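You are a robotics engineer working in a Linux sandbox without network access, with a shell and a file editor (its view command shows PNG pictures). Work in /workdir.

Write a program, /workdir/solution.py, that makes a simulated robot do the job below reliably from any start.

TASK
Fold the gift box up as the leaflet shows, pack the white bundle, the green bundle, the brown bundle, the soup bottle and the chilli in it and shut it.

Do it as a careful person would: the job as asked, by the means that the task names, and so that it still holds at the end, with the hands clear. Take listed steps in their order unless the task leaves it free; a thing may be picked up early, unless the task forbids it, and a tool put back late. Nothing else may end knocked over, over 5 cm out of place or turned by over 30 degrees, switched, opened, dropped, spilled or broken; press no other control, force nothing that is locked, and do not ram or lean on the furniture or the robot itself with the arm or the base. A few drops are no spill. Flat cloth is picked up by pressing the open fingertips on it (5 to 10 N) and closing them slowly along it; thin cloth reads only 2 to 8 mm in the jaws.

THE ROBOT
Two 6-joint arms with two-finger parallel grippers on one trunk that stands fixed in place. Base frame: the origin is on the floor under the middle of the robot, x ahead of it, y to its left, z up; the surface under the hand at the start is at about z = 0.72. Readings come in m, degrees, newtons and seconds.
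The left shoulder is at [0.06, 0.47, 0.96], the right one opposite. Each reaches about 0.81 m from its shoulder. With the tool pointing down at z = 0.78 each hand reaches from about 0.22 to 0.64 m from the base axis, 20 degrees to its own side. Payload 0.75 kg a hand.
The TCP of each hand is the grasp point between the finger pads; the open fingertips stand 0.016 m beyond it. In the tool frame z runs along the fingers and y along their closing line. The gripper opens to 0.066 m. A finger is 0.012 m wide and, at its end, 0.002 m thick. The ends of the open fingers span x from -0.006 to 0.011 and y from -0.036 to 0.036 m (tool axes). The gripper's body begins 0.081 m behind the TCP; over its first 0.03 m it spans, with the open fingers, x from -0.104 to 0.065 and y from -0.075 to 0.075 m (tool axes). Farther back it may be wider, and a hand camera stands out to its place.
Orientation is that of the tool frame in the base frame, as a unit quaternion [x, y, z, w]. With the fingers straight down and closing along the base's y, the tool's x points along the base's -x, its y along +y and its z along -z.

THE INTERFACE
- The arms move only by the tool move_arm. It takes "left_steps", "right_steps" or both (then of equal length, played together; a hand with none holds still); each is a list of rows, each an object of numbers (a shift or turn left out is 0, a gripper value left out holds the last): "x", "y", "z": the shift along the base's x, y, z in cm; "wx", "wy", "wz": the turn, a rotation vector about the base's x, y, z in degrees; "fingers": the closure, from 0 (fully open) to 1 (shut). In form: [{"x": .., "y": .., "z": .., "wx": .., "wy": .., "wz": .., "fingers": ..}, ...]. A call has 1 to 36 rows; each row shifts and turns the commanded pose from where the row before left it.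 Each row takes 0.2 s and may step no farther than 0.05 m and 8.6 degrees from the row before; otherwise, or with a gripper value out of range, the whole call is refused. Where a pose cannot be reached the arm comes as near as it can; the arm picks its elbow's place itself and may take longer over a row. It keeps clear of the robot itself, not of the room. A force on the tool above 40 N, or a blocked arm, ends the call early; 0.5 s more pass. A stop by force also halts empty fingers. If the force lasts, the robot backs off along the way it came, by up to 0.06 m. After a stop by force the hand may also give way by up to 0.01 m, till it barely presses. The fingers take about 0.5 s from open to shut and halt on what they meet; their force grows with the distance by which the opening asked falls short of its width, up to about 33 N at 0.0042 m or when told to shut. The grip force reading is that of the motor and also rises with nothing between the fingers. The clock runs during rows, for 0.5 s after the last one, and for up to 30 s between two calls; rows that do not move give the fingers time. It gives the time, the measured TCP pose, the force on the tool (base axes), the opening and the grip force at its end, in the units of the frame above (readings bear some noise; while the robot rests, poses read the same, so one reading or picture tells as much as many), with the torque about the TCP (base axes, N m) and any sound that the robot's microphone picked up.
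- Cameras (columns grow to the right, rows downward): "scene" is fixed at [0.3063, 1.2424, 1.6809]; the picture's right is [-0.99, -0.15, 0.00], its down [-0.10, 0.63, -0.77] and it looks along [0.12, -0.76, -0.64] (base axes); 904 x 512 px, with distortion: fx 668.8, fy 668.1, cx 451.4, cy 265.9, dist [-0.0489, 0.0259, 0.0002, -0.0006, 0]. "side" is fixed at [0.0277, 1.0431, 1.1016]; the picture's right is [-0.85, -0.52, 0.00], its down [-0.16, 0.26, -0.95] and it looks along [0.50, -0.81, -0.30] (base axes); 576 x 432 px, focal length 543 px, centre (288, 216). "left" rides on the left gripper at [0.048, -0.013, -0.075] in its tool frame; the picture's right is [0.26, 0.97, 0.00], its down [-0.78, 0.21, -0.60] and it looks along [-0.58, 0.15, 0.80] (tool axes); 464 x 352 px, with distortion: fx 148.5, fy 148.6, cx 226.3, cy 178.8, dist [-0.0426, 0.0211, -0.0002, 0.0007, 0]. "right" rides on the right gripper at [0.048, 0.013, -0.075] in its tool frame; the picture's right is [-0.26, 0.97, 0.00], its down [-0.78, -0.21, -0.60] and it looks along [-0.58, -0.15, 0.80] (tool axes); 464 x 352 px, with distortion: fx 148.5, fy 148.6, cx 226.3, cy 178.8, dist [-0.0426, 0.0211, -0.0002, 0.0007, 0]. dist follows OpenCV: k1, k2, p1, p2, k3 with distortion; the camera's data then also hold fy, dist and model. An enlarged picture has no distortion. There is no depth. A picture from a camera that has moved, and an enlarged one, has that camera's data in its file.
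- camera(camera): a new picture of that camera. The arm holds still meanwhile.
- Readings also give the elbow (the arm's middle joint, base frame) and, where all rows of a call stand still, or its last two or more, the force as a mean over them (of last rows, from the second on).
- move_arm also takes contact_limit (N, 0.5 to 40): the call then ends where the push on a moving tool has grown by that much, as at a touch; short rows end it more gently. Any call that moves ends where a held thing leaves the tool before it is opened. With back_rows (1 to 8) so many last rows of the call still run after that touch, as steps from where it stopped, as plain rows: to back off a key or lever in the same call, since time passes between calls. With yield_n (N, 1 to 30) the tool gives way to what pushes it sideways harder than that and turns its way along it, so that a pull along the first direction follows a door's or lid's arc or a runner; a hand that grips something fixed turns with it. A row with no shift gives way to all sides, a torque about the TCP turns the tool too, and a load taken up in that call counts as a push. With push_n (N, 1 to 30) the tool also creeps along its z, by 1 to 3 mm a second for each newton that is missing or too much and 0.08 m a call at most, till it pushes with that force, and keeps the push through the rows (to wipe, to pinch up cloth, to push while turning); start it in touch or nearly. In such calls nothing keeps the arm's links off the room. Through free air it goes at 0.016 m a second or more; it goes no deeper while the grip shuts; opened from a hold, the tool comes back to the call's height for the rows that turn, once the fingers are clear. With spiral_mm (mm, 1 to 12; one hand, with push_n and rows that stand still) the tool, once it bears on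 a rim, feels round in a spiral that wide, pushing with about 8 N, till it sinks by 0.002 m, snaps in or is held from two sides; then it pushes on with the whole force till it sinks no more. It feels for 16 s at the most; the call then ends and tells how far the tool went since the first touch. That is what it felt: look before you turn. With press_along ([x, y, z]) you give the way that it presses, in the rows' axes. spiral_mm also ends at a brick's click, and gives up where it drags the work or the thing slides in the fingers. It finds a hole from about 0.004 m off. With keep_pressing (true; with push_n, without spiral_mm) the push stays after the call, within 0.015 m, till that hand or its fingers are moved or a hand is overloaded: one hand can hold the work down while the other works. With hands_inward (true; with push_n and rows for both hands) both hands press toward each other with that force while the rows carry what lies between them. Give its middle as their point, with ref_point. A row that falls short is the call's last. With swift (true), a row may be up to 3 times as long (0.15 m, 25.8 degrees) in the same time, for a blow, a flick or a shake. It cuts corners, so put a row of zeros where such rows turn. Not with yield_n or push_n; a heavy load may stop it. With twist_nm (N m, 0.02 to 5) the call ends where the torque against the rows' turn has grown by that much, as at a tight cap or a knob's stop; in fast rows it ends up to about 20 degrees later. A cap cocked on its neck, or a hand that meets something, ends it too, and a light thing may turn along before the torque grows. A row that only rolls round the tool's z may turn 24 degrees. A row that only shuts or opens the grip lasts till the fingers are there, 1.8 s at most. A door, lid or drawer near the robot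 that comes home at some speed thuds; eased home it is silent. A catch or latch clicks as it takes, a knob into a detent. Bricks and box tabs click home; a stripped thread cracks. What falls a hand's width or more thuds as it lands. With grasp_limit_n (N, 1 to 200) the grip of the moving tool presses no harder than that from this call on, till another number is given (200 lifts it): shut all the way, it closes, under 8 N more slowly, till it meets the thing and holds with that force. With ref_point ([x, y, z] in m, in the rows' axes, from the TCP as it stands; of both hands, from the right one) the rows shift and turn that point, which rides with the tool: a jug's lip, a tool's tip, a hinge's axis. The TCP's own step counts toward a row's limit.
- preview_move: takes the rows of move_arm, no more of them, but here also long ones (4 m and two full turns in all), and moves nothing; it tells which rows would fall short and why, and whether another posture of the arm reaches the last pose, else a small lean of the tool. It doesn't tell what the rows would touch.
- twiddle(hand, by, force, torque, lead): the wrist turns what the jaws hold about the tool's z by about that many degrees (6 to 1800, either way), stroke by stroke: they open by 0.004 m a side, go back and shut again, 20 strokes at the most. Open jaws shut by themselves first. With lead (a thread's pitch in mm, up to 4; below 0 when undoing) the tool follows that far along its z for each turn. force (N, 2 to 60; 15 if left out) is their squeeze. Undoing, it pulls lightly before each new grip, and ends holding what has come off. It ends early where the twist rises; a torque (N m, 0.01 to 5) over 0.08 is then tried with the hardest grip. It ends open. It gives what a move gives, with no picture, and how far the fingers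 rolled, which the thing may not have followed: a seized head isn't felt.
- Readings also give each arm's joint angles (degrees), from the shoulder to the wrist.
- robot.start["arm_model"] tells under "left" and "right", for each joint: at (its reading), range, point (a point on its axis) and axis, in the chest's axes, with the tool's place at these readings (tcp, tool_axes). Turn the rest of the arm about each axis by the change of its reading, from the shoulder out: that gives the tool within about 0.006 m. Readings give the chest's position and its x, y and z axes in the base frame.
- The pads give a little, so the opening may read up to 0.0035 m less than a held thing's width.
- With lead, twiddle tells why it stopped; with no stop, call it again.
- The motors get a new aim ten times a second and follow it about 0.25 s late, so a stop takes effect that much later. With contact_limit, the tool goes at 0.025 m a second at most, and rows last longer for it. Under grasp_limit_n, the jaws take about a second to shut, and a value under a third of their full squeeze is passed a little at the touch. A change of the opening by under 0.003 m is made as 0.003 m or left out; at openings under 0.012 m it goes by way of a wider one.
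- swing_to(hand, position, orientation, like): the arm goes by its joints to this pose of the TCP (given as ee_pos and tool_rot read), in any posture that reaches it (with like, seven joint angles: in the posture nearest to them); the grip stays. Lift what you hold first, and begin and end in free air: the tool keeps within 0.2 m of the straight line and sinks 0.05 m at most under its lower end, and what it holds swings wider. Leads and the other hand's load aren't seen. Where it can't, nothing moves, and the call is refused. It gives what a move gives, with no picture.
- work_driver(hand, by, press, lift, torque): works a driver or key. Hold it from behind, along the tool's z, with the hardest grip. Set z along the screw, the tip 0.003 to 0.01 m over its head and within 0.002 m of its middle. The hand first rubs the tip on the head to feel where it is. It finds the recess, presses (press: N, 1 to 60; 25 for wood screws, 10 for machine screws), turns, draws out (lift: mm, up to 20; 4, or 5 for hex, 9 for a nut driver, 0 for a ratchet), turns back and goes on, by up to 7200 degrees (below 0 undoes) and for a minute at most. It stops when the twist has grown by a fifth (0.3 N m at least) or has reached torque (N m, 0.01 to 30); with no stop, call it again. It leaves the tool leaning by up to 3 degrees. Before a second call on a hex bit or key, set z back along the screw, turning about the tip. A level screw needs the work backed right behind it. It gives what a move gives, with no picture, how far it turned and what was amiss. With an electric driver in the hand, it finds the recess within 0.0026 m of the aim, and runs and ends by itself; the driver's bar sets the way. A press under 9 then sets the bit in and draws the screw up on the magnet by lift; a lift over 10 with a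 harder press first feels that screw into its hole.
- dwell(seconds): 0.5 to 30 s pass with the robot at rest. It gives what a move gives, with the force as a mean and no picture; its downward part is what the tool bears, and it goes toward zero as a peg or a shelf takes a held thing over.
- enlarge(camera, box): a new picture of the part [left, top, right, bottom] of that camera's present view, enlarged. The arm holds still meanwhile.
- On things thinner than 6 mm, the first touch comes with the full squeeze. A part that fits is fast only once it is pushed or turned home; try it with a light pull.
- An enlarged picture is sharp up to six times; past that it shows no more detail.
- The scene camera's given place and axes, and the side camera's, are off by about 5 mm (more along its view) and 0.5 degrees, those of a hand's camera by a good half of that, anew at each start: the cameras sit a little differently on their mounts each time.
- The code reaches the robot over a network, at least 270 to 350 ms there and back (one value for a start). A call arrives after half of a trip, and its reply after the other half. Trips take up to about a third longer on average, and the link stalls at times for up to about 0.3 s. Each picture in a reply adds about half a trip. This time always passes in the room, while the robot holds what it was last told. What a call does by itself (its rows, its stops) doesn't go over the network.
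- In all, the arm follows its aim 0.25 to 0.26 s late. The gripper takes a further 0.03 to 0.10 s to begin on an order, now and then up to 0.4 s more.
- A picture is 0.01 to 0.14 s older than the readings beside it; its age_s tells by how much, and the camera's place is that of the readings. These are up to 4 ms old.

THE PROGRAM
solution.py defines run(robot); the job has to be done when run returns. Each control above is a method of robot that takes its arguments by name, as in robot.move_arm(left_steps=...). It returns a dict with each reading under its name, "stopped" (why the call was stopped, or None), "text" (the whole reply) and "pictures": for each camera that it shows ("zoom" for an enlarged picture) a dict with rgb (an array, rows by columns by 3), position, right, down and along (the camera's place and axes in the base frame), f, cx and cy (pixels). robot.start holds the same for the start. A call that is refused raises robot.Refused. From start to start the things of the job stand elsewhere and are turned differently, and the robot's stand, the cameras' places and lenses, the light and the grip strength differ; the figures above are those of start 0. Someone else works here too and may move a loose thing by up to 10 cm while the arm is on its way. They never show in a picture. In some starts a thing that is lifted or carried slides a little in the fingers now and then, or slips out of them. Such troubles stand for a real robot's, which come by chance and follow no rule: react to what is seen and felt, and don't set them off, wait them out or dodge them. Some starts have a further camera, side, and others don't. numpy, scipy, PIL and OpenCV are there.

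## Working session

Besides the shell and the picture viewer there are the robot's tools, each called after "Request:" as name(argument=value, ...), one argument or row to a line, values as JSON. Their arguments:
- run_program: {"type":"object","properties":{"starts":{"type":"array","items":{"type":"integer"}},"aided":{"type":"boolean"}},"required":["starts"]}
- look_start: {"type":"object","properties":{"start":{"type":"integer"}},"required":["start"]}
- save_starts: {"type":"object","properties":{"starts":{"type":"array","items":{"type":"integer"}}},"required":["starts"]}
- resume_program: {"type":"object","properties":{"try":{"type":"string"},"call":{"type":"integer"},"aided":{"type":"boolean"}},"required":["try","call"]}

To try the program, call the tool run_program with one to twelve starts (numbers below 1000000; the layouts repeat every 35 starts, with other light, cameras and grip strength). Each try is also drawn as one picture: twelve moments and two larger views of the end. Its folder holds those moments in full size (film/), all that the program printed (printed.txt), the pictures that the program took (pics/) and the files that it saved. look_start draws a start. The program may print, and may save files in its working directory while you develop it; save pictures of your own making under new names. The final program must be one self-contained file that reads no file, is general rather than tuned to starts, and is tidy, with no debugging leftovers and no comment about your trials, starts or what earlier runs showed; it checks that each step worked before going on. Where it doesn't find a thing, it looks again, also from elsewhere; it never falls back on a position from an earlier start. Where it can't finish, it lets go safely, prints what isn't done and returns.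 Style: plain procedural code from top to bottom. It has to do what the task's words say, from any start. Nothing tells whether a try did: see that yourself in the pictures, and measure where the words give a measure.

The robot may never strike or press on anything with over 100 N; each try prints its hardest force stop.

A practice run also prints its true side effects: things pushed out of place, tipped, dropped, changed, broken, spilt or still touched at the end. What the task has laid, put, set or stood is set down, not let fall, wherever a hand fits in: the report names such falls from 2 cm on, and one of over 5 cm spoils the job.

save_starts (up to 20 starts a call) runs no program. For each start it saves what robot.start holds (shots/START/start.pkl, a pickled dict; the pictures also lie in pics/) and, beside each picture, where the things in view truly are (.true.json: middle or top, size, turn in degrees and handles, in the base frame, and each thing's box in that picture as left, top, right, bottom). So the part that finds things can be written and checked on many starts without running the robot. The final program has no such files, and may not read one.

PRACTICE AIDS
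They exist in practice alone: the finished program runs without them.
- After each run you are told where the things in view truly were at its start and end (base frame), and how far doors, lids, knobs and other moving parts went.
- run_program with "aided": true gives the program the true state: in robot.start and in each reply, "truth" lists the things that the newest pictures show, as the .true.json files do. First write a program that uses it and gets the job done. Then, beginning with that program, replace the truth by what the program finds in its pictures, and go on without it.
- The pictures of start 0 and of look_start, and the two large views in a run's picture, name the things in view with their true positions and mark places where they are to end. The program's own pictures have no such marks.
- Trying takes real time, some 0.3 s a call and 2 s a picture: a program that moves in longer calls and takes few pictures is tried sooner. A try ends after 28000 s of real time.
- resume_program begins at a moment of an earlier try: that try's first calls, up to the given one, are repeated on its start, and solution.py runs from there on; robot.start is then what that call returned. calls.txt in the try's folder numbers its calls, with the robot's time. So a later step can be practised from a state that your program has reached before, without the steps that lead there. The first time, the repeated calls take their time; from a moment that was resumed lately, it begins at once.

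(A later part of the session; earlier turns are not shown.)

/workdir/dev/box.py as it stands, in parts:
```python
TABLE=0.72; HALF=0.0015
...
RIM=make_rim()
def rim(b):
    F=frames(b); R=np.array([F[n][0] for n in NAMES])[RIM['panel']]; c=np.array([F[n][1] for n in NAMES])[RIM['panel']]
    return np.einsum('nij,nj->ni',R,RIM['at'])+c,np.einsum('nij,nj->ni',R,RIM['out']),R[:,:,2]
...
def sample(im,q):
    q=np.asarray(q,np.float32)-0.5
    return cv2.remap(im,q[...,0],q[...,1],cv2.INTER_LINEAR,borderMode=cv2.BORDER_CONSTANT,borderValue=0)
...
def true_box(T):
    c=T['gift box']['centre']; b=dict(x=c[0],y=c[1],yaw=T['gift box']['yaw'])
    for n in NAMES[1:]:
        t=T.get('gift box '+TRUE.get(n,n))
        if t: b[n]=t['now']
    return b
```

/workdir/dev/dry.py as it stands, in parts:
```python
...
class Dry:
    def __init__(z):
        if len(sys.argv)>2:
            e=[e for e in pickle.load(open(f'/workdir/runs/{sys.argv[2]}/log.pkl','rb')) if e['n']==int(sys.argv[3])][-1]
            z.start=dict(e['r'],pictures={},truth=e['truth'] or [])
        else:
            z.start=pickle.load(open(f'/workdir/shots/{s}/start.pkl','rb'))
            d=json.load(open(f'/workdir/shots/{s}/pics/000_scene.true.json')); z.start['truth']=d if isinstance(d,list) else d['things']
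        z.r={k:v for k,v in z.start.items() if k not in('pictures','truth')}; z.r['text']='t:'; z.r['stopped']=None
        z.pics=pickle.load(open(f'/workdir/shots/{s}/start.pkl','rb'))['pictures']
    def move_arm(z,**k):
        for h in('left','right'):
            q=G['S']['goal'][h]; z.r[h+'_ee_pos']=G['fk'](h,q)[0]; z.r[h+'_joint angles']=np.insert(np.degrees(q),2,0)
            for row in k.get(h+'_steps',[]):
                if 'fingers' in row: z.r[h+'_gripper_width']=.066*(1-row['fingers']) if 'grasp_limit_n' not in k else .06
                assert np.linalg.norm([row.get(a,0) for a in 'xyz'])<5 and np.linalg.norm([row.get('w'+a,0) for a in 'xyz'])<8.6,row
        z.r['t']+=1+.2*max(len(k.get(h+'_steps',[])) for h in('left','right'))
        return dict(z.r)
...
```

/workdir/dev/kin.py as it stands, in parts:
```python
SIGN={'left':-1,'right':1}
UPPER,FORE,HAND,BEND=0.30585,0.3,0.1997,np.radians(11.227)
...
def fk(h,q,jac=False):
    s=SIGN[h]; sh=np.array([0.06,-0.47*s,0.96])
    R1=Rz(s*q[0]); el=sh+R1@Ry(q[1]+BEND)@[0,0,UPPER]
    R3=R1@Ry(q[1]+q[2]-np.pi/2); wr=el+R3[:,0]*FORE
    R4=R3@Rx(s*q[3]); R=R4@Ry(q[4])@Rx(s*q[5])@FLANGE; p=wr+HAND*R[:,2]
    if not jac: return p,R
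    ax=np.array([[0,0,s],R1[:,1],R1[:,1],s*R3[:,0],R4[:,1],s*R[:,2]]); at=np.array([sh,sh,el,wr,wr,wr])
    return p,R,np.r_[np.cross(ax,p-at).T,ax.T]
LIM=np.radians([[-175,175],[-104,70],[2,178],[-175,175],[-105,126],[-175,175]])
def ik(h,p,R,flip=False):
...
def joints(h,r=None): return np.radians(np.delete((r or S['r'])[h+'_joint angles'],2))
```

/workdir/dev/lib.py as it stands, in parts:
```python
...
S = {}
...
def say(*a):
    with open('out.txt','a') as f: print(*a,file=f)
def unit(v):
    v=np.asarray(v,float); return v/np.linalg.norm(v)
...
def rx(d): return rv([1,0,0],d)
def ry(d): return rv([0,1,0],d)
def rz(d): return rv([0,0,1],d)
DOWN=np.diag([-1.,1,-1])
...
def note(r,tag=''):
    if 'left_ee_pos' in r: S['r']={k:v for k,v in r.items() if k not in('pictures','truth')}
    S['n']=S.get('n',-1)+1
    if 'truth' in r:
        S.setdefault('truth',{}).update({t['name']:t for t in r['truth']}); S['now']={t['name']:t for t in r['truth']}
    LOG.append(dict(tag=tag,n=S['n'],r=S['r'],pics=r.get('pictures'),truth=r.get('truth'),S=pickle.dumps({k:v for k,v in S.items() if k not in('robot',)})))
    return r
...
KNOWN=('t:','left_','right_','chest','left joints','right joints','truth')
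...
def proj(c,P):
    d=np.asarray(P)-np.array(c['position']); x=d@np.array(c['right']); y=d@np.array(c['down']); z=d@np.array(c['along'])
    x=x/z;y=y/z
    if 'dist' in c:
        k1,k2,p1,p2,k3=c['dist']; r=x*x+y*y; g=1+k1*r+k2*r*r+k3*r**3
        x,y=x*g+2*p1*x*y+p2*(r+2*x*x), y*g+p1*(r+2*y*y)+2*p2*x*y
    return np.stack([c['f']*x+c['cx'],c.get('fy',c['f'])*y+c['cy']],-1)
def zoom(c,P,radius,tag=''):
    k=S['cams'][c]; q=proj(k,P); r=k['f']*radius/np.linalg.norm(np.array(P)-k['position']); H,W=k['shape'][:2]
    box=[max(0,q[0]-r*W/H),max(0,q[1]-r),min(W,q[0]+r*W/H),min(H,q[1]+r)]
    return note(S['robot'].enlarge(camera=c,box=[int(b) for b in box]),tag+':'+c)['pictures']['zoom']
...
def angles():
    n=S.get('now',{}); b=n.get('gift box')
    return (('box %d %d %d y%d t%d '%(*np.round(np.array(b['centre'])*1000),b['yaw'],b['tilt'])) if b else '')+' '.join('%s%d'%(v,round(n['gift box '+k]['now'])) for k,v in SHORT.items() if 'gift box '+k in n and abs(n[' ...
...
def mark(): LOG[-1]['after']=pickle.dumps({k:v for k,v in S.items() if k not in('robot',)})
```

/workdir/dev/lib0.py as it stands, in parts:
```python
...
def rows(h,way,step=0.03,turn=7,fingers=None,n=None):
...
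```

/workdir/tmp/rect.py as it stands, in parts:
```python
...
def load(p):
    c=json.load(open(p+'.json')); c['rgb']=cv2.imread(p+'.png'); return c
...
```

Request:
resume_program(
  try="015_start9",
  call=59,
  aided=true,
)

```text
start 9: the program ran to its end; ended at 219 s after 24 calls; force stops 0; side effects: gift box is still touched; picture: runs/016_start9/film.png
truly, at the start (base frame, m): gift box middle [0.399, 0.111, 0.721], turned 15.0 degrees; white bundle middle [0.467, -0.145, 0.73], turned -7.0 degrees; gift box inside top [0.398, 0.113, 0.723], turned 15.0 degrees; green bundle middle [0.341, -0.219, 0.73], turned -3.0 degrees; brown bundle middle [0.313, -0.306, 0.73], turned 2.0 degrees; soup bottle middle [0.552, -0.236, 0.732], turned 88.0 degrees; chilli middle [0.517, -0.355, 0.733], turned 4.0 degrees; gift box left front ear middle [0.303, -0.026, 0.721], turned to -0.0 degrees (shut 90.0, open 0.0); gift box left side middle [0.275, 0.078, 0.721], turned to 0.0 degrees (shut 90.0, open 0.0); gift box front wall middle [0.427, 0.007, 0.721], turned to -0.0 degrees (shut 90.0, open 0.0); gift box wall top middle [0.435, -0.022, 0.721], turned to -0.0 degrees (shut 90.0, open 0.0); gift box inner wall middle [0.442, -0.05, 0.721], turned to -0.0 degrees (shut 90.0, open 0.0); gift box left back ear middle [0.247, 0.182, 0.721], turned to 0.0 degrees (shut 90.0, open 0.0); gift box back wall middle [0.37, 0.216, 0.721], turned to -0.0 degrees (shut 90.0, open 0.0); gift box right front ear middle [0.55, 0.041, 0.721], turned to -0.0 degrees (shut 90.0, open 0.0); gift box right side middle [0.522, 0.145, 0.721], turned to 0.0 degrees (shut 90.0, open 0.0)
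truly, at the end (base frame, m): gift box middle [0.387, 0.11, 0.721], turned 15.0 degrees; white bundle middle [0.467, -0.145, 0.73], turned -7.0 degrees; gift box inside top [0.387, 0.111, 0.723], turned 15.0 degrees; green bundle middle [0.341, -0.219, 0.73], turned -3.0 degrees; brown bundle middle [0.313, -0.306, 0.73], turned 2.0 degrees; soup bottle middle [0.552, -0.236, 0.732], turned 88.0 degrees; chilli middle [0.517, -0.355, 0.733], turned 4.0 degrees; gift box right side middle [0.487, 0.136, 0.748], turned to 85.7 degrees (shut 90.0, open 0.0); gift box left side middle [0.263, 0.076, 0.721], turned to 0.0 degrees (shut 90.0, open 0.0); gift box right front ear middle [0.519, 0.034, 0.748], turned to -9.1 degrees (shut 90.0, open 0.0); gift box right back ear middle [0.463, 0.241, 0.748], turned to -9.0 degrees (shut 90.0, open 0.0); gift box front wall middle [0.415, 0.005, 0.722], turned to 0.0 degrees (shut 90.0, open 0.0); gift box left front ear middle [0.291, -0.028, 0.722], turned to 0.1 degrees (shut 90.0, open 0.0); gift box back wall middle [0.359, 0.214, 0.721], turned to 0.0 degrees (shut 90.0, open 0.0); gift box left back ear middle [0.235, 0.18, 0.722], turned to 0.0 degrees (shut 90.0, open 0.0); gift box wall top middle [0.423, -0.024, 0.722], turned to -0.0 degrees (shut 90.0, open 0.0)
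truly, parts that move: gift box left front ear turns from 90 (shut) to 0 (open) degrees: -0 at the start, -0 to 0.1 on the way, 0.1 at the end; gift box left side turns from 90 (shut) to 0 (open) degrees: 0 at the start, 0 to 0 on the way, 0 at the end; gift box front wall turns from 90 (shut) to 0 (open) degrees: -0 at the start, -0 to -0 on the way, 0 at the end; gift box wall top turns from 90 (shut) to 0 (open) degrees: -0 at the start, -0 to -0 on the way, -0 at the end; gift box inner wall turns from 90 (shut) to 0 (open) degrees: -0 at the start, -0 to -0 on the way, -0 at the end; gift box left back ear turns from 90 (shut) to 0 (open) degrees: 0 at the start, 0 to 0 on the way, 0 at the end; gift box back wall turns from 90 (shut) to 0 (open) degrees: -0 at the start, -0 to -0 on the way, 0 at the end; gift box right front ear turns from 90 (shut) to 0 (open) degrees: -0 at the start, -21.5 to -0 on the way, -9.1 at the end
```

```bash
cd /workdir; dev/last 4 360
```

```text
/workdir/runs/016_start9
60  L(65 1 44.3) e(8 1 4.7) F(5 -4 -1) w66  box 388 109 721 y15 t0 RS99
61 u140 z40 L(108 0 45.5) e(0 0 0.9) F(-3 4 0) w66  box 388 109 721 y15 t0 RS67
62 u70 z20 L(52 3 30.8) e(15 2 6.2) F(8 -4 0) w66  box 388 109 721 y15 t0 RS130
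63 u62 z12 L(50 2 27.6) e(21 1 11.1) F(6 1 12) w66  box 388 109 721 y15 t0 RS136 RF-3 RB-3
64  L(62 2 40.0) e(4 2 0.4) F(-2 3 0) w66  box 387 109 721 y15 t0 RS106 RF-1 RB-1
65 u140 z40 L(107 -1 45.4) e(0 -1 0.8) F(-3 3 2) w66  box 387 109 721 y15 t0 RS75 RF-1 RB-1
66 u70 z20 L(50 2 29.9) e(12 2 5.3) F(7 -5 -0) w66  box 387 109 721 y15 t0 RS134 RF-1 RB-1
67 u58 z0 L(52 0 24.1) e(27 -1 19.5) F(5 3 18) w66  box 387 109 721 y15 t0 RS139 RF-8 RB-8
69  L(61 -1 47.0) e(4 -1 7.4) F(1 1 -0) w66  box 387 109 721 y15 t0 RS104 RF-1 RB-1
70 u140 z40 L(107 0 45.3) e(0 -1 0.7) F(-3 4 1) w66  box 387 109 721 y15 t0 RS80 RF-1 RB-1
71 u70 z20 L(50 2 29.5) e(12 1 4.9) F(8 -4 0) w66  box 387 109 721 y15 t0 RS134 RF-1 RB-1
72 u58 z-8 L(54 -3 21.7) e(29 -3 25.1) F(4 4 21) w66  box 387 109 721 y15 t0 RS140 RF-9 RB-9
74  L(60 1 41.4) e(3 1 1.8) F(1 0 -2) w66  box 387 109 721 y15 t0 RS108 RF-2 RB-2
75 u140 z40 L(106 0 44.5) e(-1 -1 -0.1) F(-4 3 1) w66  box 387 109 721 y15 t0 RS82 RF-2 RB-2
76  L(49 2 30.7) e(11 2 6.1) F(6 -3 0) w66  box 387 109 721 y15 t0 RS135 RF-2 RB-2
77  L(50 1 25.0) e(21 1 15.4) F(6 2 25) w65  box 387 109 721 y15 t0 RS141 RF-12 RB-12
box 387 109 721 y15 t0 RS144 RF-22 RB-21
80  L(61 0 43.7) e(3 0 4.1) F(0 1 -0) w66  box 387 109 721 y15 t0 RS106 RF-9 RB-9
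81  L(107 -1 44.6) e(-1 -1 0.0) F(-3 4 1) w66  box 387 110 721 y15 t0 RS86 RF-9 RB-9
box 387 110 721 y15 t0 RS86 RF-9 RB-9
```

View /workdir/tmp/m.png

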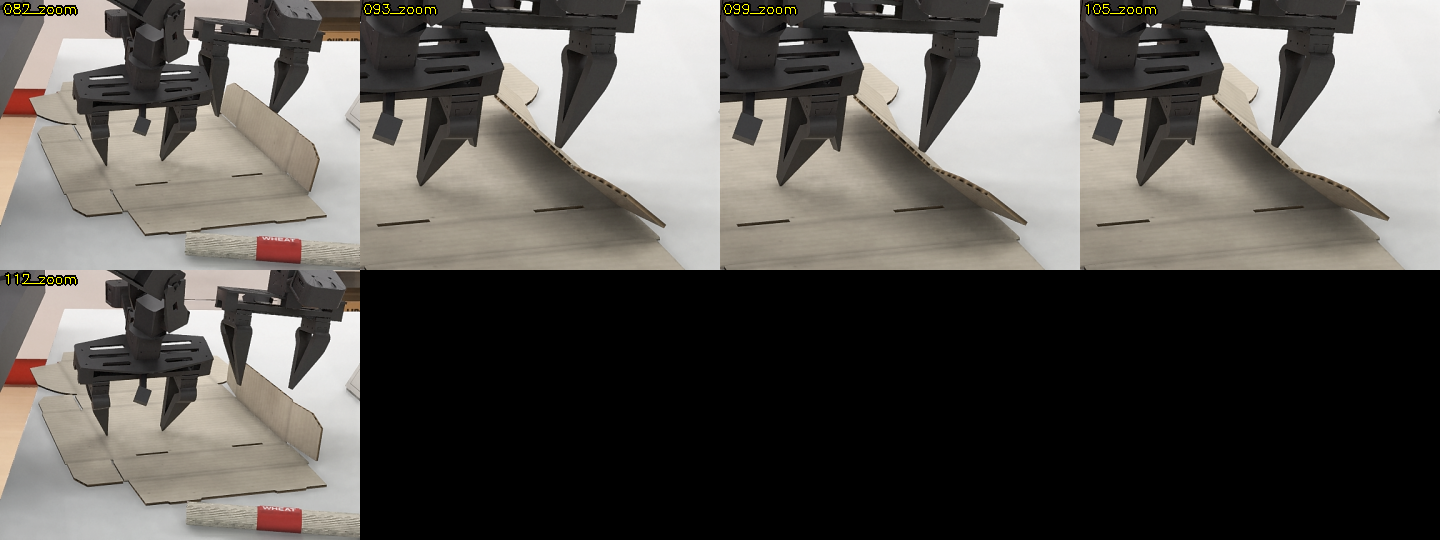

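```bash
cd /workdir; cat > dev/top.py <<'E'
import sys,pickle,json
exec(open('/workdir/dev/lib.py').read()+open('/workdir/dev/kin.py').read()+open('/workdir/dev/box.py').read())
ims=[]
for s in map(int,sys.argv[1:]):
    c=pickle.load(open(f'/workdir/shots/{s}/start.pkl','rb'))['pictures']['scene']
    k=.0032; X,Y=np.meshgrid(np.arange(.95,.05,-k),np.arange(.7,-.6,-k),indexing='ij')
    im=sample(c['rgb'][...,::-1].copy(),proj(c,np.stack([X,Y,0*X+.72],-1)))
    px=lambda x,y:(int((.7-y)/k),int((.95-x)/k))
    for x in(.2,.4,.6): cv2.line(im,px(x,.7),px(x,-.6),(255,120,0),1)
    cv2.line(im,px(.05,0),px(.95,0),(255,120,0),1)
    for p in rim(dict(x=.40,y=.08,yaw=0))[0][~RIM['crease']]: cv2.circle(im,px(*p[:2]),0,(0,0,255))
    cv2.putText(im,str(s),(3,14),0,.5,(0,0,255),2); ims.append(im)
while len(ims)%4: ims.append(ims[0]*0)
cv2.imwrite('/workdir/tmp/m.png',np.vstack([np.hstack(ims[i:i+4]) for i in range(0,len(ims),4)]))
E
python3 dev/top.py 0 1 2 3 5 6 7 8 10 11 12 14 16 17 18 19
```

```text
(no output)
```

View /workdir/tmp/m.png

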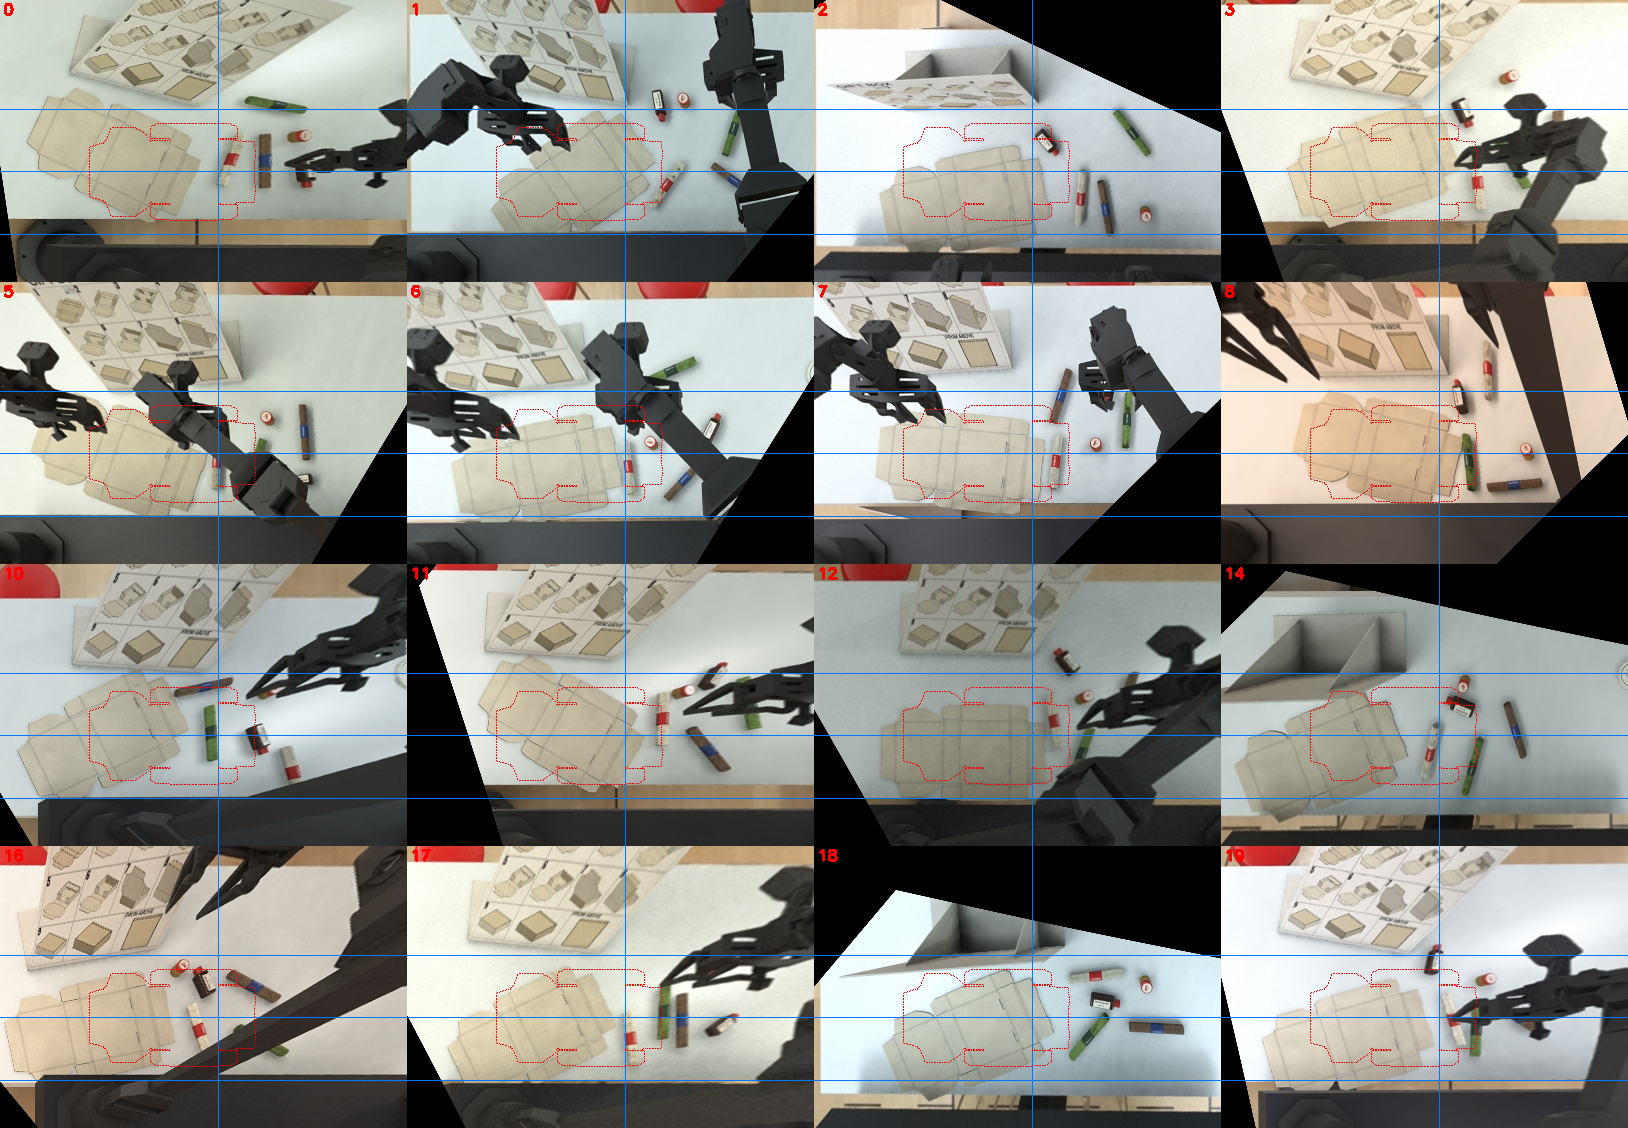

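```bash
cd /workdir; cat > tmp/t.py <<'E'
import sys,pickle,json
exec(open('/workdir/dev/lib.py').read()+open('/workdir/dev/kin.py').read()+open('/workdir/dev/box.py').read())
for s in range(20):
    P=pickle.load(open(f'/workdir/shots/{s}/start.pkl','rb'))['pictures']; c=P['scene']
    X,Y=np.meshgrid(np.arange(.3,0.0,-.001),np.arange(.1,.25,.003),indexing='ij')
    im=np.median(sample(c['rgb'],proj(c,np.stack([X,Y,0*X+.72],-1))).mean(2),1)
    g=np.log(im[:-4]+5)-np.log(im[4:]+5); i=g.argmax()+2; xa=X[i,0]; p=np.array(c['position'])
    print(s,p.round(2),round(c['f']),'%.3f'%xa,[round(p[0]+(xa-p[0])*(p[2]-z)/(p[2]-.72),3).item() for z in(.78,.80,.83)],'side',np.round(P['side']['position'],2),round(P['side']['f']))
E
python3 tmp/t.py
```

```text
0 [0.31 1.24 1.68] 669 0.169 [0.178, 0.18, 0.185] side [0.03 1.04 1.1 ] 543
1 [ 0.05 -0.43  1.66] 490 0.207 [0.197, 0.194, 0.189] side [0.26 0.9  1.17] 493
2 [ 0.9  -0.21  1.63] 530 0.141 [0.191, 0.208, 0.233] side [ 0.15 -0.07  1.85] 409
3 [0.19 0.99 1.75] 595 0.170 [0.171, 0.172, 0.172] side [0.15 1.27 1.2 ] 594
4 [0.24 0.81 1.53] 431 0.163 [0.169, 0.171, 0.174] side [-0.24  1.57  1.53] 594
5 [-0.03 -0.62  1.89] 669 0.204 [0.192, 0.188, 0.182] side [ 0.14 -0.78  1.1 ] 594
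6 [ 0.09 -0.4   1.6 ] 488 0.185 [0.179, 0.177, 0.173] side [ 0.14 -1.08  1.19] 594
7 [ 0.02 -0.33  1.6 ] 560 0.193 [0.182, 0.178, 0.172] side [ 1.07 -0.42  1.21] 502
8 [-0.14 -0.51  1.39] 648 0.243 [0.209, 0.197, 0.18] side [ 0.04 -1.09  1.29] 594
9 [0.36 0.61 1.63] 427 0.203 [0.213, 0.217, 0.222] side [ 0.34 -0.88  1.11] 508
10 [0.02 0.91 1.43] 510 0.205 [0.189, 0.184, 0.176] side [ 0.49 -0.74  1.08] 594
11 [0.23 0.88 1.38] 586 0.162 [0.168, 0.17, 0.173] side [-0.03  1.68  1.25] 594
12 [0.16 0.67 1.53] 430 0.181 [0.18, 0.179, 0.178] side [0.11 1.27 1.14] 594
13 [0.   0.82 1.44] 629 0.220 [0.202, 0.196, 0.186] side [ 0.15 -0.69  1.17] 580
14 [ 1.26 -0.29  1.53] 572 0.099 [0.185, 0.213, 0.256] side [0.17 1.08 1.19] 479
15 [0.   0.83 1.44] 507 0.215 [0.197, 0.191, 0.183] side [0.48 1.07 1.06] 522
16 [-0.08  0.86  1.42] 556 0.224 [0.198, 0.19, 0.177] side [ 0.18 -0.65  1.11] 511
17 [0.11 0.85 1.43] 464 0.192 [0.185, 0.183, 0.179] side [ 0.94 -0.62  1.15] 533
18 [ 1.13 -0.19  1.44] 669 0.108 [0.193, 0.221, 0.264] side [0.01 0.87 1.16] 512
19 [0.27 0.85 1.51] 455 0.170 [0.178, 0.18, 0.184] side [ 1.06 -0.87  1.38] 594
```

```bash
cd /workdir/dev; cp mot.py mot0.py; cat > mot.py <<'E'
TIP=np.array([0.003,0,0.016]); OPEN=66
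KP=np.array([43,265,227,78,37,10.4])
class Bad(Exception): pass
def levers(h,q):
    p,R,J=fk(h,q,1); return J[2],(J[:3]+np.cross(J[3:].T,-HAND*R[:,2]).T)[2]
def sag_band(h,q):
    t,w=levers(h,q)
    return np.radians([0,2.7*w[1],2.37*w[2]-.56*t[2],2.9*t[3],4.5*t[4],0]),np.radians([.34,1.55*abs(w[1]),.19+.87*abs(w[2]),.16,.09,.32])
def qnow(h,r=None):
    q=joints(h,r); p,R,J=fk(h,q,1)
    q[:3]+=np.linalg.lstsq(J[:3,:3],np.array((r or S['r'])[h+'_ee_pos'])-p,rcond=0.05)[0]
    return q
def bent(h,q,cal=None):
    cal=S['cal'][h] if cal is None else cal
    t,w=levers(h,q)
    return cal[:6]+np.r_[0,cal[12]*w[1],cal[13]*w[2],cal[14]*t[3],cal[15]*t[4],0]
def tip(h,q=None):
    q=qnow(h) if q is None else q; p,R=fk(h,q+bent(h,q)); return p+R@TIP,R
def solve(h,p,R):
    q=ik(h,np.asarray(p)-R@TIP,R)
    if q is None: return None
    q=q-bent(h,q-bent(h,q))
    return q if (q>LIM[:,0]+.03).all() and (q<LIM[:,1]-.03).all() and q[4]>.12 else None
def width(h): return S['r'][h+'_gripper_width']*1000
def forget(h):
    q=qnow(h); S[h]=dict(goal=q,cmd=q+sag_band(h,q)[0]*.6,load=np.zeros(6),moves=0,w=S.get(h,{}).get('w',OPEN))
def setup():
    S['cal']={h:np.zeros(16) for h in SIGN}
    for h in SIGN: forget(h)
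def give(h,q,load):
    p,R,J=fk(h,q,1); return J.T@np.r_[load[:3],load[3:]+np.cross(R@TIP,load[:3])]/KP
def track(h,stops,step,turn):
    A=S[h]; p,R=tip(h,A['goal']); load=A['load']; w=A['w']; out=[]
    for s in stops:
        spin=Rot.from_matrix(s['R']@R.T).as_rotvec(); w1=w if s['w'] is None else s['w']
        k=int(np.ceil(max(1,np.linalg.norm(s['p']-p)*1000/step,np.degrees(np.linalg.norm(spin))/turn,np.linalg.norm(s['load']-load)/10)))
        for t in np.arange(1,k+1)/k:
            P,Q=p+(s['p']-p)*t,Rot.from_rotvec(spin*t).as_matrix()@R; q=solve(h,P,Q)
            if q is None: j=ik(h,P-Q@TIP,Q); raise Bad(f'{h} cannot reach {local(P).round()} {None if j is None else np.degrees(j).round()}')
            out.append((q,load+(s['load']-load)*t,w+(w1-w)*t))
        p,R,load,w=s['p'],s['R'],s['load'],w1
    return out
def play(h,tr,tag='',free=True,**kw):
    A=S[h]; q=qnow(h) if free and not A['load'].any() else A['goal']
    sg,bd=sag_band(h,q); side=np.clip((A['cmd']-q-sg-give(h,q,A['load']))/bd,-1,1); tr=[(q,A['load'],A['w'])]+tr
    p,R=fk(h,A['cmd']); rows=[]
    for i,(j,load,w) in enumerate(tr):
        sg,bd=sag_band(h,j); side=np.clip(side+(tr[max(i,1)][0]-tr[max(i,1)-1][0])/np.radians(0.02),-1,1)
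        c=j+sg+side*bd+give(h,j,load); P,Q=fk(h,c); v=np.r_[(P-p)*100,Rot.from_matrix(Q@R.T).as_rotvec(degrees=True)]
        k=int(max(np.linalg.norm(v[:3])/4.9,np.linalg.norm(v[3:])/8.5))+1
        row=dict(zip(('x','y','z','wx','wy','wz'),map(float,v/k))); p,R=P,Q
        if w!=A['w']: row['fingers']=float(np.clip(1-w/OPEN,0,1))
        rows+=[row]*k; A.update(cmd=c,goal=j,load=load,w=w)
    for i in range(0,len(rows),36):
        r=note(S['robot'].move_arm(**{h+'_steps':rows[i:i+36]},**kw),tag)
        extra=[l[:200] for l in r['text'].split('\n') if not l.startswith(KNOWN)]
        if extra: say('   !',extra)
        if r['stopped'] or 'out of reach' in r['text']: show(h,tag); forget(h); raise Bad('stopped')
    if free and not load.any(): A['cmd']=c+(qnow(h)-j)*(0.35 if A['moves']>1 else .8); A['moves']+=1
    if tag: show(h,tag)
    mark(); return r
def move(h,*stops,step=30,turn=6,**kw): return play(h,track(h,stops,step,turn),**kw)
def swing(h,s,**kw):
    A=S[h]; q=solve(h,s['p'],s['R'])
    if q is None: j=ik(h,s['p']-s['R']@TIP,s['R']); raise Bad(f'{h} cannot reach {local(s["p"]).round()} {None if j is None else np.degrees(j).round()}')
    d=np.degrees(np.abs(q-A['goal'])); n=int(max(d@[1.6,1.6,1.2,.5,.5,.5]/7,d.max()/7))+1
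    return play(h,[(A['goal']+(q-A['goal'])*t,np.zeros(6),A['w'] if s['w'] is None else s['w']) for t in np.arange(1,n+1)/n],**kw)
def felt(h):
    q=qnow(h); p,R,J=fk(h,q,1); Jt=(J[:3]+np.cross(J[3:].T,R@TIP).T).T/KP[:,None]
    return S[h]['load'][:3]-np.linalg.lstsq(Jt,q-S[h]['goal'],rcond=None)[0]
def show(h,tag):
    p,R=tip(h); q,Q=tip(h,S[h]['goal']); B=bframe()[0]; F=B.T@np.array(S['r'][h+'_contact_force']); p,q=local(p),local(q)
    s='%s(%.0f %.0f %.1f) e(%.0f %.0f %.0f) f(%.1f %.1f %.0f) Fz%.0f w%.0f '%(h[0].upper(),*p,*(p-q),*B.T@felt(h),F[2],width(h))
    a=angles().split(); last=S.get('last',[]); say(S['n'],tag,s.replace('-0 ','0 '),' '.join(a[1:6]) if a[:6]!=last[:6] else '',' '.join(x for x in a[6:] if x not in last)); S['last']=a
def bframe(): b=S['b']; return rz(b['yaw']),np.array([b['x'],b['y'],TABLE])
def local(p): B,o=bframe(); return (p-o)@B*1000
def ori(heading,lu=0,lv=0):
    return Rot.from_rotvec(np.radians([-lv,lu,0.])).as_matrix()@rz(heading)@DOWN
def at(P,R,w=None,y=0,F=(0,0,0)):
    B,o=bframe(); F=B@np.array(F,float); R=B@R; arm=R[:,1]*y/1000
    return dict(p=o+B@np.array(P)/1000-arm,R=R,w=w,load=np.r_[F,np.cross(arm,F)])
def finger(h,y=0):
    p,R=tip(h); return local(p+R[:,1]*y/1000)
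def press(h,N,y=0,tag='press'):
    S[h]['goal']=qnow(h)
    return move(h,at(finger(h,y)-[0,0,1],bframe()[0].T@tip(h)[1],y=y,F=(0,0,-N)),free=False,tag=tag)
def grip(h,w,N=200,tag='grip'):
    r=note(S['robot'].move_arm(**{h+'_steps':[{'fingers':float(np.clip(1-w/OPEN,0,1))}]},grasp_limit_n=N),tag); S[h]['w']=w
    extra=[l[:200] for l in r['text'].split('\n') if not l.startswith(KNOWN)]
    if extra: say('   !',extra)
    if tag: show(h,tag+' f%.0f'%r[h+'_finger_force'])
    mark()
def rise(h,z,w=None,tag=''):
    p,R=tip(h,S[h]['goal']); B=bframe()[0]; P=local(p)
    move(h,at(P,B.T@R),at([P[0],P[1],z],B.T@R,w),tag=tag)
def look(tag='',c='side',r=.16,P=(0,0,30)):
    B,o=bframe(); return zoom(c,o+B@np.array(P)/1000,r,tag)
def sync(): S['b'].update({k:v for k,v in true_box(S['truth']).items()})
E
cat > fold.py <<'E'
UP=np.array([0,0,1.])
REST={'left':(.36,.36),'right':(.36,-.30)}
def rest(h):
    B,o=bframe(); swing(h,at(local(np.array([*REST[h],TABLE+.17])),B.T@ori(45*SIGN[h])))
def hold(h,u,v,R):
    swing(h,at((u,v,110),R,OPEN)); move(h,at((u,v,15),R)); move(h,at((u,v,3),R),step=3,free=False); press(h,20,tag='hold')
def pry(h,hinge,out,depth,heading):
    """hinge: point on the crease (u,v); out: direction to the free edge"""
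    out=np.r_[out,0.]; y=-33*np.sign(ori(heading)[:,1]@out); lean=lambda a:ori(heading,*(a*out[:2]))
    P=np.r_[hinge,0]-out*(OPEN-depth-4)
    swing(h,at(P+90*UP,lean(0),OPEN,y)); move(h,at(P+25*UP,lean(2),y=y)); move(h,at(P+10*UP,lean(2),y=y),step=8)
    move(h,at(P+3*UP,lean(2),y=y),step=2,free=False); press(h,24,y); P=finger(h,y); say('   fingers',P.round(1),finger(h,-y).round(1))
    grip(h,0,22); y*=width(h)/OPEN
    move(h,at(P,lean(-12),y=y,F=-30*UP),turn=2,free=False,tag='pry')
    y=np.sign(y)*width(h)/2; P=np.r_[finger(h,y)[:2],P[2]]
    move(h,*[at(P,lean(-a),y=y,F=-26*UP) for a in(20,30,40)],turn=3,free=False,tag='pry')
    move(h,at(P,lean(-40),y=y,F=-6*UP),free=False); grip(h,OPEN,tag='')
    move(h,at(P+70*UP-5*out,lean(-25),y=y),tag='pried')
def bend(h,hinge,out,depth,heading,start,end,extra=(0,0),N=0):
    out=np.r_[out,0.]; y=33*np.sign(ori(heading)[:,1]@out); lean=lambda a:ori(heading,*(a*out[:2]+extra)); H=np.r_[hinge,1.5]
    ray=lambda a:out*np.cos(np.radians(a))+UP*np.sin(np.radians(a))
    P=H+out*(depth*np.cos(np.radians(start))+8)
    move(h,at(P+80*UP,lean(0),OPEN,y)); move(h,at(P+UP*max(5,depth*np.sin(np.radians(start))-16),lean(0),y=y),step=15)
    arc=lambda a:H+ray(a)*np.interp(a,[60,100],[depth,depth-12])-UP*np.interp(a,[60,100],[16,0])-1.5*ray(a+90)
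    for lo,hi in((start,90),(90,end)):
        move(h,*[at(arc(a),lean(0),y=y,F=2.5*ray(max(a,60)+90)) for a in np.linspace(lo,hi,6)],step=6,free=False,tag='bend')
    if N: move(h,at(arc(end),lean(0),y=y,F=2.5*ray(end+90)-N*UP),free=False,tag='hard')
    move(h,at(arc(110),lean(0),y=y),at(arc(90),lean(0),y=y),at(arc(80)+5*out,lean(0),y=y),at(arc(80)+5*out+50*UP,lean(0),y=y),step=12,tag='bent')
def ear(h,s,t,end,extra):
    heading=90*SIGN[h]; R=ori(heading,*extra); k=-s*np.sign(R[0,1]); a=np.radians(S['b'][('left','right')[s>0]+' side'])
    H=np.array([s*(101.5+45*np.cos(a)),t*78.2,32]); spot=lambda du,dv,dz=0:H+[s*du,t*dv,dz]
    swing(h,at(spot(18,38,60),R,14,k*7)); move(h,at(spot(18,38),R,y=k*7),step=15)
    move(h,at(spot(-15,38),R,40,k*20),at(spot(-32,28),R,OPEN,k*33),step=6,free=False,tag='ear')
    move(h,at(spot(-42,5),R,y=k*33),at(spot(-38,-18),R,y=k*33),at(spot(-34,-26),R,y=k*33),step=6,free=False,tag='ear')
    look(P=H,r=.09)
    move(h,at(spot(-10,-26),R,end),free=False,tag='pinch')
    look(P=H,r=.09)
    move(h,at(spot(-10,-26),R,OPEN),at(spot(-10,-26,50),R),step=12,tag='eared')
E
cat > e8.py <<'E'
def main(robot):
    setup(); cals=pickle.load(open('/workdir/tmp/cals.pkl','rb')); S['cal']={h:cals[9,h] for h in SIGN}; S['b']=true_box(S['truth'])
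    rest('right'); rest('left')
    for s,n in((1,'right side'),(-1,'left side')):
        pry('left',(s*101.5,20),(s,0),53.5,-90); sync()
    for s,n in((-1,'left side'),(1,'right side')):
        rest('left'); hold('right',-s*55,-55,ori(90,0,-25)); sync()
        swing('left',at((s*130,20,90),ori(-90)))
        bend('left',(s*101.5,20),(s,0),53.5,-90,S['b'][n],140,(0,8),10); sync(); look()
        if s<0: rise('right',110)
    if S.get('dry'): S['b'].update({'left side':80,'right side':80})
    ear('left',1,1,22,(0,5)); look()
E
./mk fold.py e8.py; sed -i "s/G\['S'\]\['goal'\]\[h\]/G['S'][h]['goal']/" dry.py; python3 dry.py 9
```

```text
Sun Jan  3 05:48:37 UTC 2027Traceback (most recent call last):
  File "/workdir/dev/dry.py", line 28, in <module>
    G['S']['dry']=True; r=Dry(); G['run'](r); print('dry ok, t=%.0f'%r.r['t'])
                                 ~~~~~~~~^^^
  File "<string>", line 51, in run
  File "<string>", line 307, in main
  File "<string>", line 268, in hold
  File "<string>", line 229, in swing
Bad: right cannot reach [ 55. -55. 110.] None
```

```bash
cd /workdir; cat > tmp/t.py <<'E'
import sys,pickle,json
exec(''.join(open('/workdir/dev/'+f+'.py').read() for f in('lib','kin','box','mot')))
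S['cal']={h:np.zeros(16) for h in SIGN}
for s in range(20):
    T={}
    for c in('scene','side'):
        d=json.load(open(f'/workdir/shots/{s}/pics/000_{c}.true.json')); T.update({t['name']:t for t in (d if isinstance(d,list) else d['things'])})
    o=[]
    for n in('white bundle','green bundle','brown bundle','soup bottle','chilli'):
        t=T[n]; p=np.r_[t['centre'][:2],.724]; best={}
        for h in SIGN:
            c=[(abs(a)+2*abs(b),a,b) for a in range(-50,51,5) for b in range(-25,26,5) for y in ((t['yaw'],t['yaw']+180) if n!='chilli' else range(0,360,30)) if (n!='chilli' or b==0) and solve(h,p,rz(y)@ry(a)@rx(b)@DOWN) is not None]
            best[h]=min(c)[1:] if c else None
        if best['right']!=(0,0): o.append((n[:5],t['centre'][:2],t['yaw'],best['right'],best['left']))
    print(s,*o,[ (n,T[n]['centre'][:2]) for n in T if n[:4] not in('gift','whit','gree','brow','soup','chil','leaf')])
E
python3 tmp/t.py
```

```text
0 ('white', [0.436, -0.002], -22.0, (0, -5), (-5, 0)) ('green', [0.61, -0.14], -101.0, (25, 0), None) []
1 ('soup ', [0.595, -0.113], -170.0, (-20, 0), None) ('chill', [0.611, -0.191], -2.0, (-10, 0), None) []
2 ('soup ', [0.495, -0.049], -139.0, (-5, 0), None) []
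3 ('soup ', [0.59, -0.063], -156.0, (-25, 0), None) ('chill', [0.703, -0.207], 43.0, (-35, 0), None) []
4 ('soup ', [0.558, -0.122], 160.0, (-10, 0), None) []
5 []
6 ('green', [0.661, -0.142], -67.0, None, None) []
7 ('brown', [0.586, -0.085], -17.0, (15, -10), None) ('soup ', [0.607, -0.234], 180.0, (-5, 0), None) []
8 ('white', [0.651, -0.158], 1.0, (-30, 0), None) ('soup ', [0.568, -0.072], 10.0, (-20, 0), None) []
9 []
10 ('green', [0.405, 0.035], 3.0, (10, 0), (0, 0)) ('brown', [0.552, 0.058], -78.0, None, (-20, 0)) []
11 []
12 ('soup ', [0.634, -0.091], 38.0, (30, 0), None) []
13 ('soup ', [0.581, -0.023], -36.0, None, (45, 0)) []
14 ('soup ', [0.512, -0.068], 67.0, (-5, 0), None) ('chill', [0.581, -0.08], -174.0, (-20, 0), None) []
15 ('chill', [0.533, 0.023], 29.0, (-30, 0), (-20, 0)) []
16 ('white', [0.361, 0.064], 19.0, (-10, 0), (0, 0)) ('soup ', [0.514, 0.054], 25.0, (-40, 0), (5, 5)) ('chill', [0.556, 0.129], 54.0, None, (-5, 0)) []
17 []
18 []
19 ('soup ', [0.586, 0.027], -14.0, None, (35, 0)) []
```

```bash
cd /workdir/dev; cat >> fold.py <<'E'
WORK=dict(x=.39,y=.08,yaw=0)
def pose_(p,R,w=None): return dict(p=np.array(p,float),R=R,w=w,load=np.zeros(6))
def toward(h,a,P=(0,0,0)):
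    d=local(np.array([.06,-.47*SIGN[h],0]))[:2]-np.array(P)[:2]; return unit(d)*a
def slide(goal):
    h='left'; R=ori(-90); P=(0,45)
    swing(h,at((*P,110),R,OPEN)); move(h,at((*P,15),R)); move(h,at((*P,3),R),step=3,free=False); press(h,5); P=finger(h)
    S['b'].update(goal); move(h,at(P,R,F=-5*UP),step=10,turn=3,free=False,tag='slide'); rise(h,60,tag='slid'); sync()
E
cat > e8.py <<'E'
def main(robot):
    setup(); cals=pickle.load(open('/workdir/tmp/cals.pkl','rb')); S['cal']={h:cals[9,h] for h in SIGN}; S['b']=true_box(S['truth'])
    rest('right'); rest('left')
    h='right'; R=rz(-7)@DOWN; p=np.array([.467,-.145,.724]); q=np.array([.36,-.39,.725])
    swing(h,pose_(p+.1*UP,R,50)); move(h,pose_(p+.03*UP,R)); move(h,pose_(p,R),step=10); grip(h,0,12); move(h,pose_(p+.1*UP,R),pose_(q+.1*UP,R),pose_(q+.02*UP,R)); move(h,pose_(q,R),step=8); grip(h,40); rise(h,120)
    slide(WORK)
    if S.get('dry'): S['truth']['gift box'].update(centre=[.39,.08,.72],yaw=0); sync()
    for s,n in((1,'right side'),(-1,'left side')):
        pry('left',(s*101.5,30),(s,0),53.5,-90); sync()
    for s,n in((-1,'left side'),(1,'right side')):
        rest('left'); hold('right',-s*50,-55,ori(90,*toward('right',25)*[0,1.2])); sync()
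        swing('left',at((s*130,30,90),ori(-90)))
        bend('left',(s*101.5,30),(s,0),53.5,-90,S['b'][n],140,(0,8),10); sync(); look()
        if s<0: rise('right',110)
    if S.get('dry'): S['b'].update({'left side':80,'right side':80})
    ear('left',1,1,22,(0,5)); look()
E
./mk fold.py e8.py; python3 dry.py 9
```

```text
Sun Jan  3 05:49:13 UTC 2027
dry ok, t=198
```

Request:
run_program(
  starts=[9],
  aided=true,
)

```text
start 9: the program ran to its end; ended at 124 s after 42 calls; force stops 0; side effects: none; picture: runs/017_start9/film.png
truly, at the start (base frame, m): gift box middle [0.399, 0.111, 0.721], turned 15.0 degrees; white bundle middle [0.467, -0.145, 0.73], turned -7.0 degrees; gift box inside top [0.398, 0.113, 0.723], turned 15.0 degrees; green bundle middle [0.341, -0.219, 0.73], turned -3.0 degrees; brown bundle middle [0.313, -0.306, 0.73], turned 2.0 degrees; soup bottle middle [0.552, -0.236, 0.732], turned 88.0 degrees; chilli middle [0.517, -0.355, 0.733], turned 4.0 degrees; gift box left front ear middle [0.303, -0.026, 0.721], turned to -0.0 degrees (shut 90.0, open 0.0); gift box left side middle [0.275, 0.078, 0.721], turned to 0.0 degrees (shut 90.0, open 0.0); gift box front wall middle [0.427, 0.007, 0.721], turned to -0.0 degrees (shut 90.0, open 0.0); gift box wall top middle [0.435, -0.022, 0.721], turned to -0.0 degrees (shut 90.0, open 0.0); gift box inner wall middle [0.442, -0.05, 0.721], turned to -0.0 degrees (shut 90.0, open 0.0); gift box left back ear middle [0.247, 0.182, 0.721], turned to 0.0 degrees (shut 90.0, open 0.0); gift box back wall middle [0.37, 0.216, 0.721], turned to -0.0 degrees (shut 90.0, open 0.0); gift box right front ear middle [0.55, 0.041, 0.721], turned to -0.0 degrees (shut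 90.0, open 0.0); gift box right side middle [0.522, 0.145, 0.721], turned to 0.0 degrees (shut 90.0, open 0.0)
truly, at the end (base frame, m): gift box middle [0.393, 0.074, 0.722], turned 12.0 degrees; white bundle middle [0.36, -0.388, 0.73], turned -7.0 degrees; gift box inside top [0.393, 0.076, 0.723], turned 12.0 degrees; green bundle middle [0.341, -0.219, 0.73], turned -3.0 degrees; brown bundle middle [0.313, -0.306, 0.73], turned 2.0 degrees; soup bottle middle [0.552, -0.236, 0.732], turned 88.0 degrees; chilli middle [0.517, -0.355, 0.733], turned 4.0 degrees; gift box front wall middle [0.416, -0.032, 0.722], turned to 0.1 degrees (shut 90.0, open 0.0); gift box right front ear middle [0.541, -0.004, 0.722], turned to 0.0 degrees (shut 90.0, open 0.0); gift box wall top middle [0.422, -0.061, 0.722], turned to -0.0 degrees (shut 90.0, open 0.0); gift box right side middle [0.518, 0.101, 0.722], turned to 0.0 degrees (shut 90.0, open 0.0); gift box inner wall middle [0.428, -0.09, 0.722], turned to -0.0 degrees (shut 90.0, open 0.0); gift box lid flap middle [0.328, 0.377, 0.722], turned to 0.0 degrees (shut 90.0, open 0.0); gift box lid middle [0.348, 0.281, 0.721], turned to 0.0 degrees (shut 90.0, open 0.0); gift box back wall middle [0.37, 0.18, 0.722], turned to -0.0 degrees (shut 90.0, open 0.0); gift box right lid wing middle [0.463, 0.309, 0.722], turned to 0.0 degrees (shut 90.0, open 0.0)
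truly, parts that move: gift box left front ear turns from 90 (shut) to 0 (open) degrees: -0 at the start, -0 to -0 on the way, 0 at the end; gift box left side turns from 90 (shut) to 0 (open) degrees: 0 at the start, 0 to 16.7 on the way, 3.2 at the end; gift box front wall turns from 90 (shut) to 0 (open) degrees: -0 at the start, -0 to 0.1 on the way, 0.1 at the end; gift box wall top turns from 90 (shut) to 0 (open) degrees: -0 at the start, -0 to -0 on the way, -0 at the end; gift box inner wall turns from 90 (shut) to 0 (open) degrees: -0 at the start, -0 to -0 on the way, -0 at the end; gift box left back ear turns from 90 (shut) to 0 (open) degrees: 0 at the start, 0 to 0 on the way, 0 at the end; gift box back wall turns from 90 (shut) to 0 (open) degrees: -0 at the start, -0 to -0 on the way, -0 at the end; gift box right front ear turns from 90 (shut) to 0 (open) degrees: -0 at the start, -0 to 0.1 on the way, 0 at the end
```

```bash
cd /workdir; dev/last 3 480
```

```text
/workdir/runs/017_start9
7 grip f9 R(1 -264 4.2) e(1 1 0) f(-0.2 -0.2 -0) Fz1 w23  399 111 721 y15 t0 
10 grip f0 R(-168 -473 5.3) e(-1 0 0) f(0.1 0.0 -1) Fz1 w40   
15 press L(2 44 5.0) e(0 0 1) f(0.5 -0.8 -7) Fz8 w66   
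16 slide L(7 50 5.2) e(5 6 0) f(-0.0 -2.0 -6) Fz8 w66  405 82 721 y12 t0 
17 slid L(3 43 59.6) e(1 -1 -0) f(0.6 -0.7 -1) Fz-1 w66  404 81 722 y12 t0 
22 press L(128 28 3.3) e(1 -1 1) f(-0.3 0.2 -24) Fz32 w66  404 80 721 y12 t0 
   fingers [95.  28.4  4.4] [161.   28.2   2.2]
23 grip f19 L(127 27 3.4) e(0 -1 1) f(0.5 -0.4 -25) Fz31 w60  406 80 721 y12 t0 
24 pry L(119 29 7.3) e(-5 1 -3) f(0.3 0.3 -28) Fz20 w26  403 81 721 y12 t0 
25 pry L(110 28 5.2) e(-6 -1 -7) f(-0.8 1.6 -19) Fz25 w0  407 81 721 y12 t0 
28 pried L(114 31 79.2) e(1 2 -1) f(-1.2 1.0 1) Fz-2 w66  391 80 722 y12 t0 
33 press L(-125 30 3.7) e(0 0 1) f(0.2 -0.8 -26) Fz25 w66  391 80 721 y12 t0 
   fingers [-92.1  29.9   5. ] [-158.    29.6    2.4]
34 grip f18 L(-123 30 3.8) e(2 0 1) f(-0.2 -1.0 -26) Fz28 w60  391 79 721 y12 t0 
35 pry L(-122 30 11.5) e(-1 0 0) f(-0.3 1.4 -29) Fz30 w59   LS17
36 pry L(-108 32 5.2) e(8 2 -19) f(-1.5 1.9 -10) Fz9 w0  382 78 721 y12 t0 LS3
39 pried L(-116 28 88.6) e(-1 -2 1) f(0.3 0.1 -2) Fz-1 w66  393 74 722 y12 t0 
,free=False); press(h,20,tag='hold')
                                   ~~~~^^^^^^^^^^^^^^^^^^
  File "solution.py", line 226, in move
    def move(h,*stops,step=30,turn=6,**kw): return play(h,track(h,stops,step,turn),**kw)
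                                                          ~~~~~^^^^^^^^^^^^^^^^^^^
  File "solution.py", line 203, in track
    if q is None: j=ik(h,P-Q@TIP,Q); raise Bad(f'{h} cannot reach {local(P).round()} {None if j is None else np.degrees(j).round()}')
                                     ^^^^^^^^^^^^^^^^^^^^^^^^^^^^^^^^^^^^^^^^^^^^^^^^^^^^^^^^^^^^^^^^^^^^^^^^^^^^^^^^^^^^^^^^^^^^^^^^
<run_path>.Bad: right cannot reach [ 50. -55.  15.] [ 46.  68.  37.  20.  64. -63.]
```

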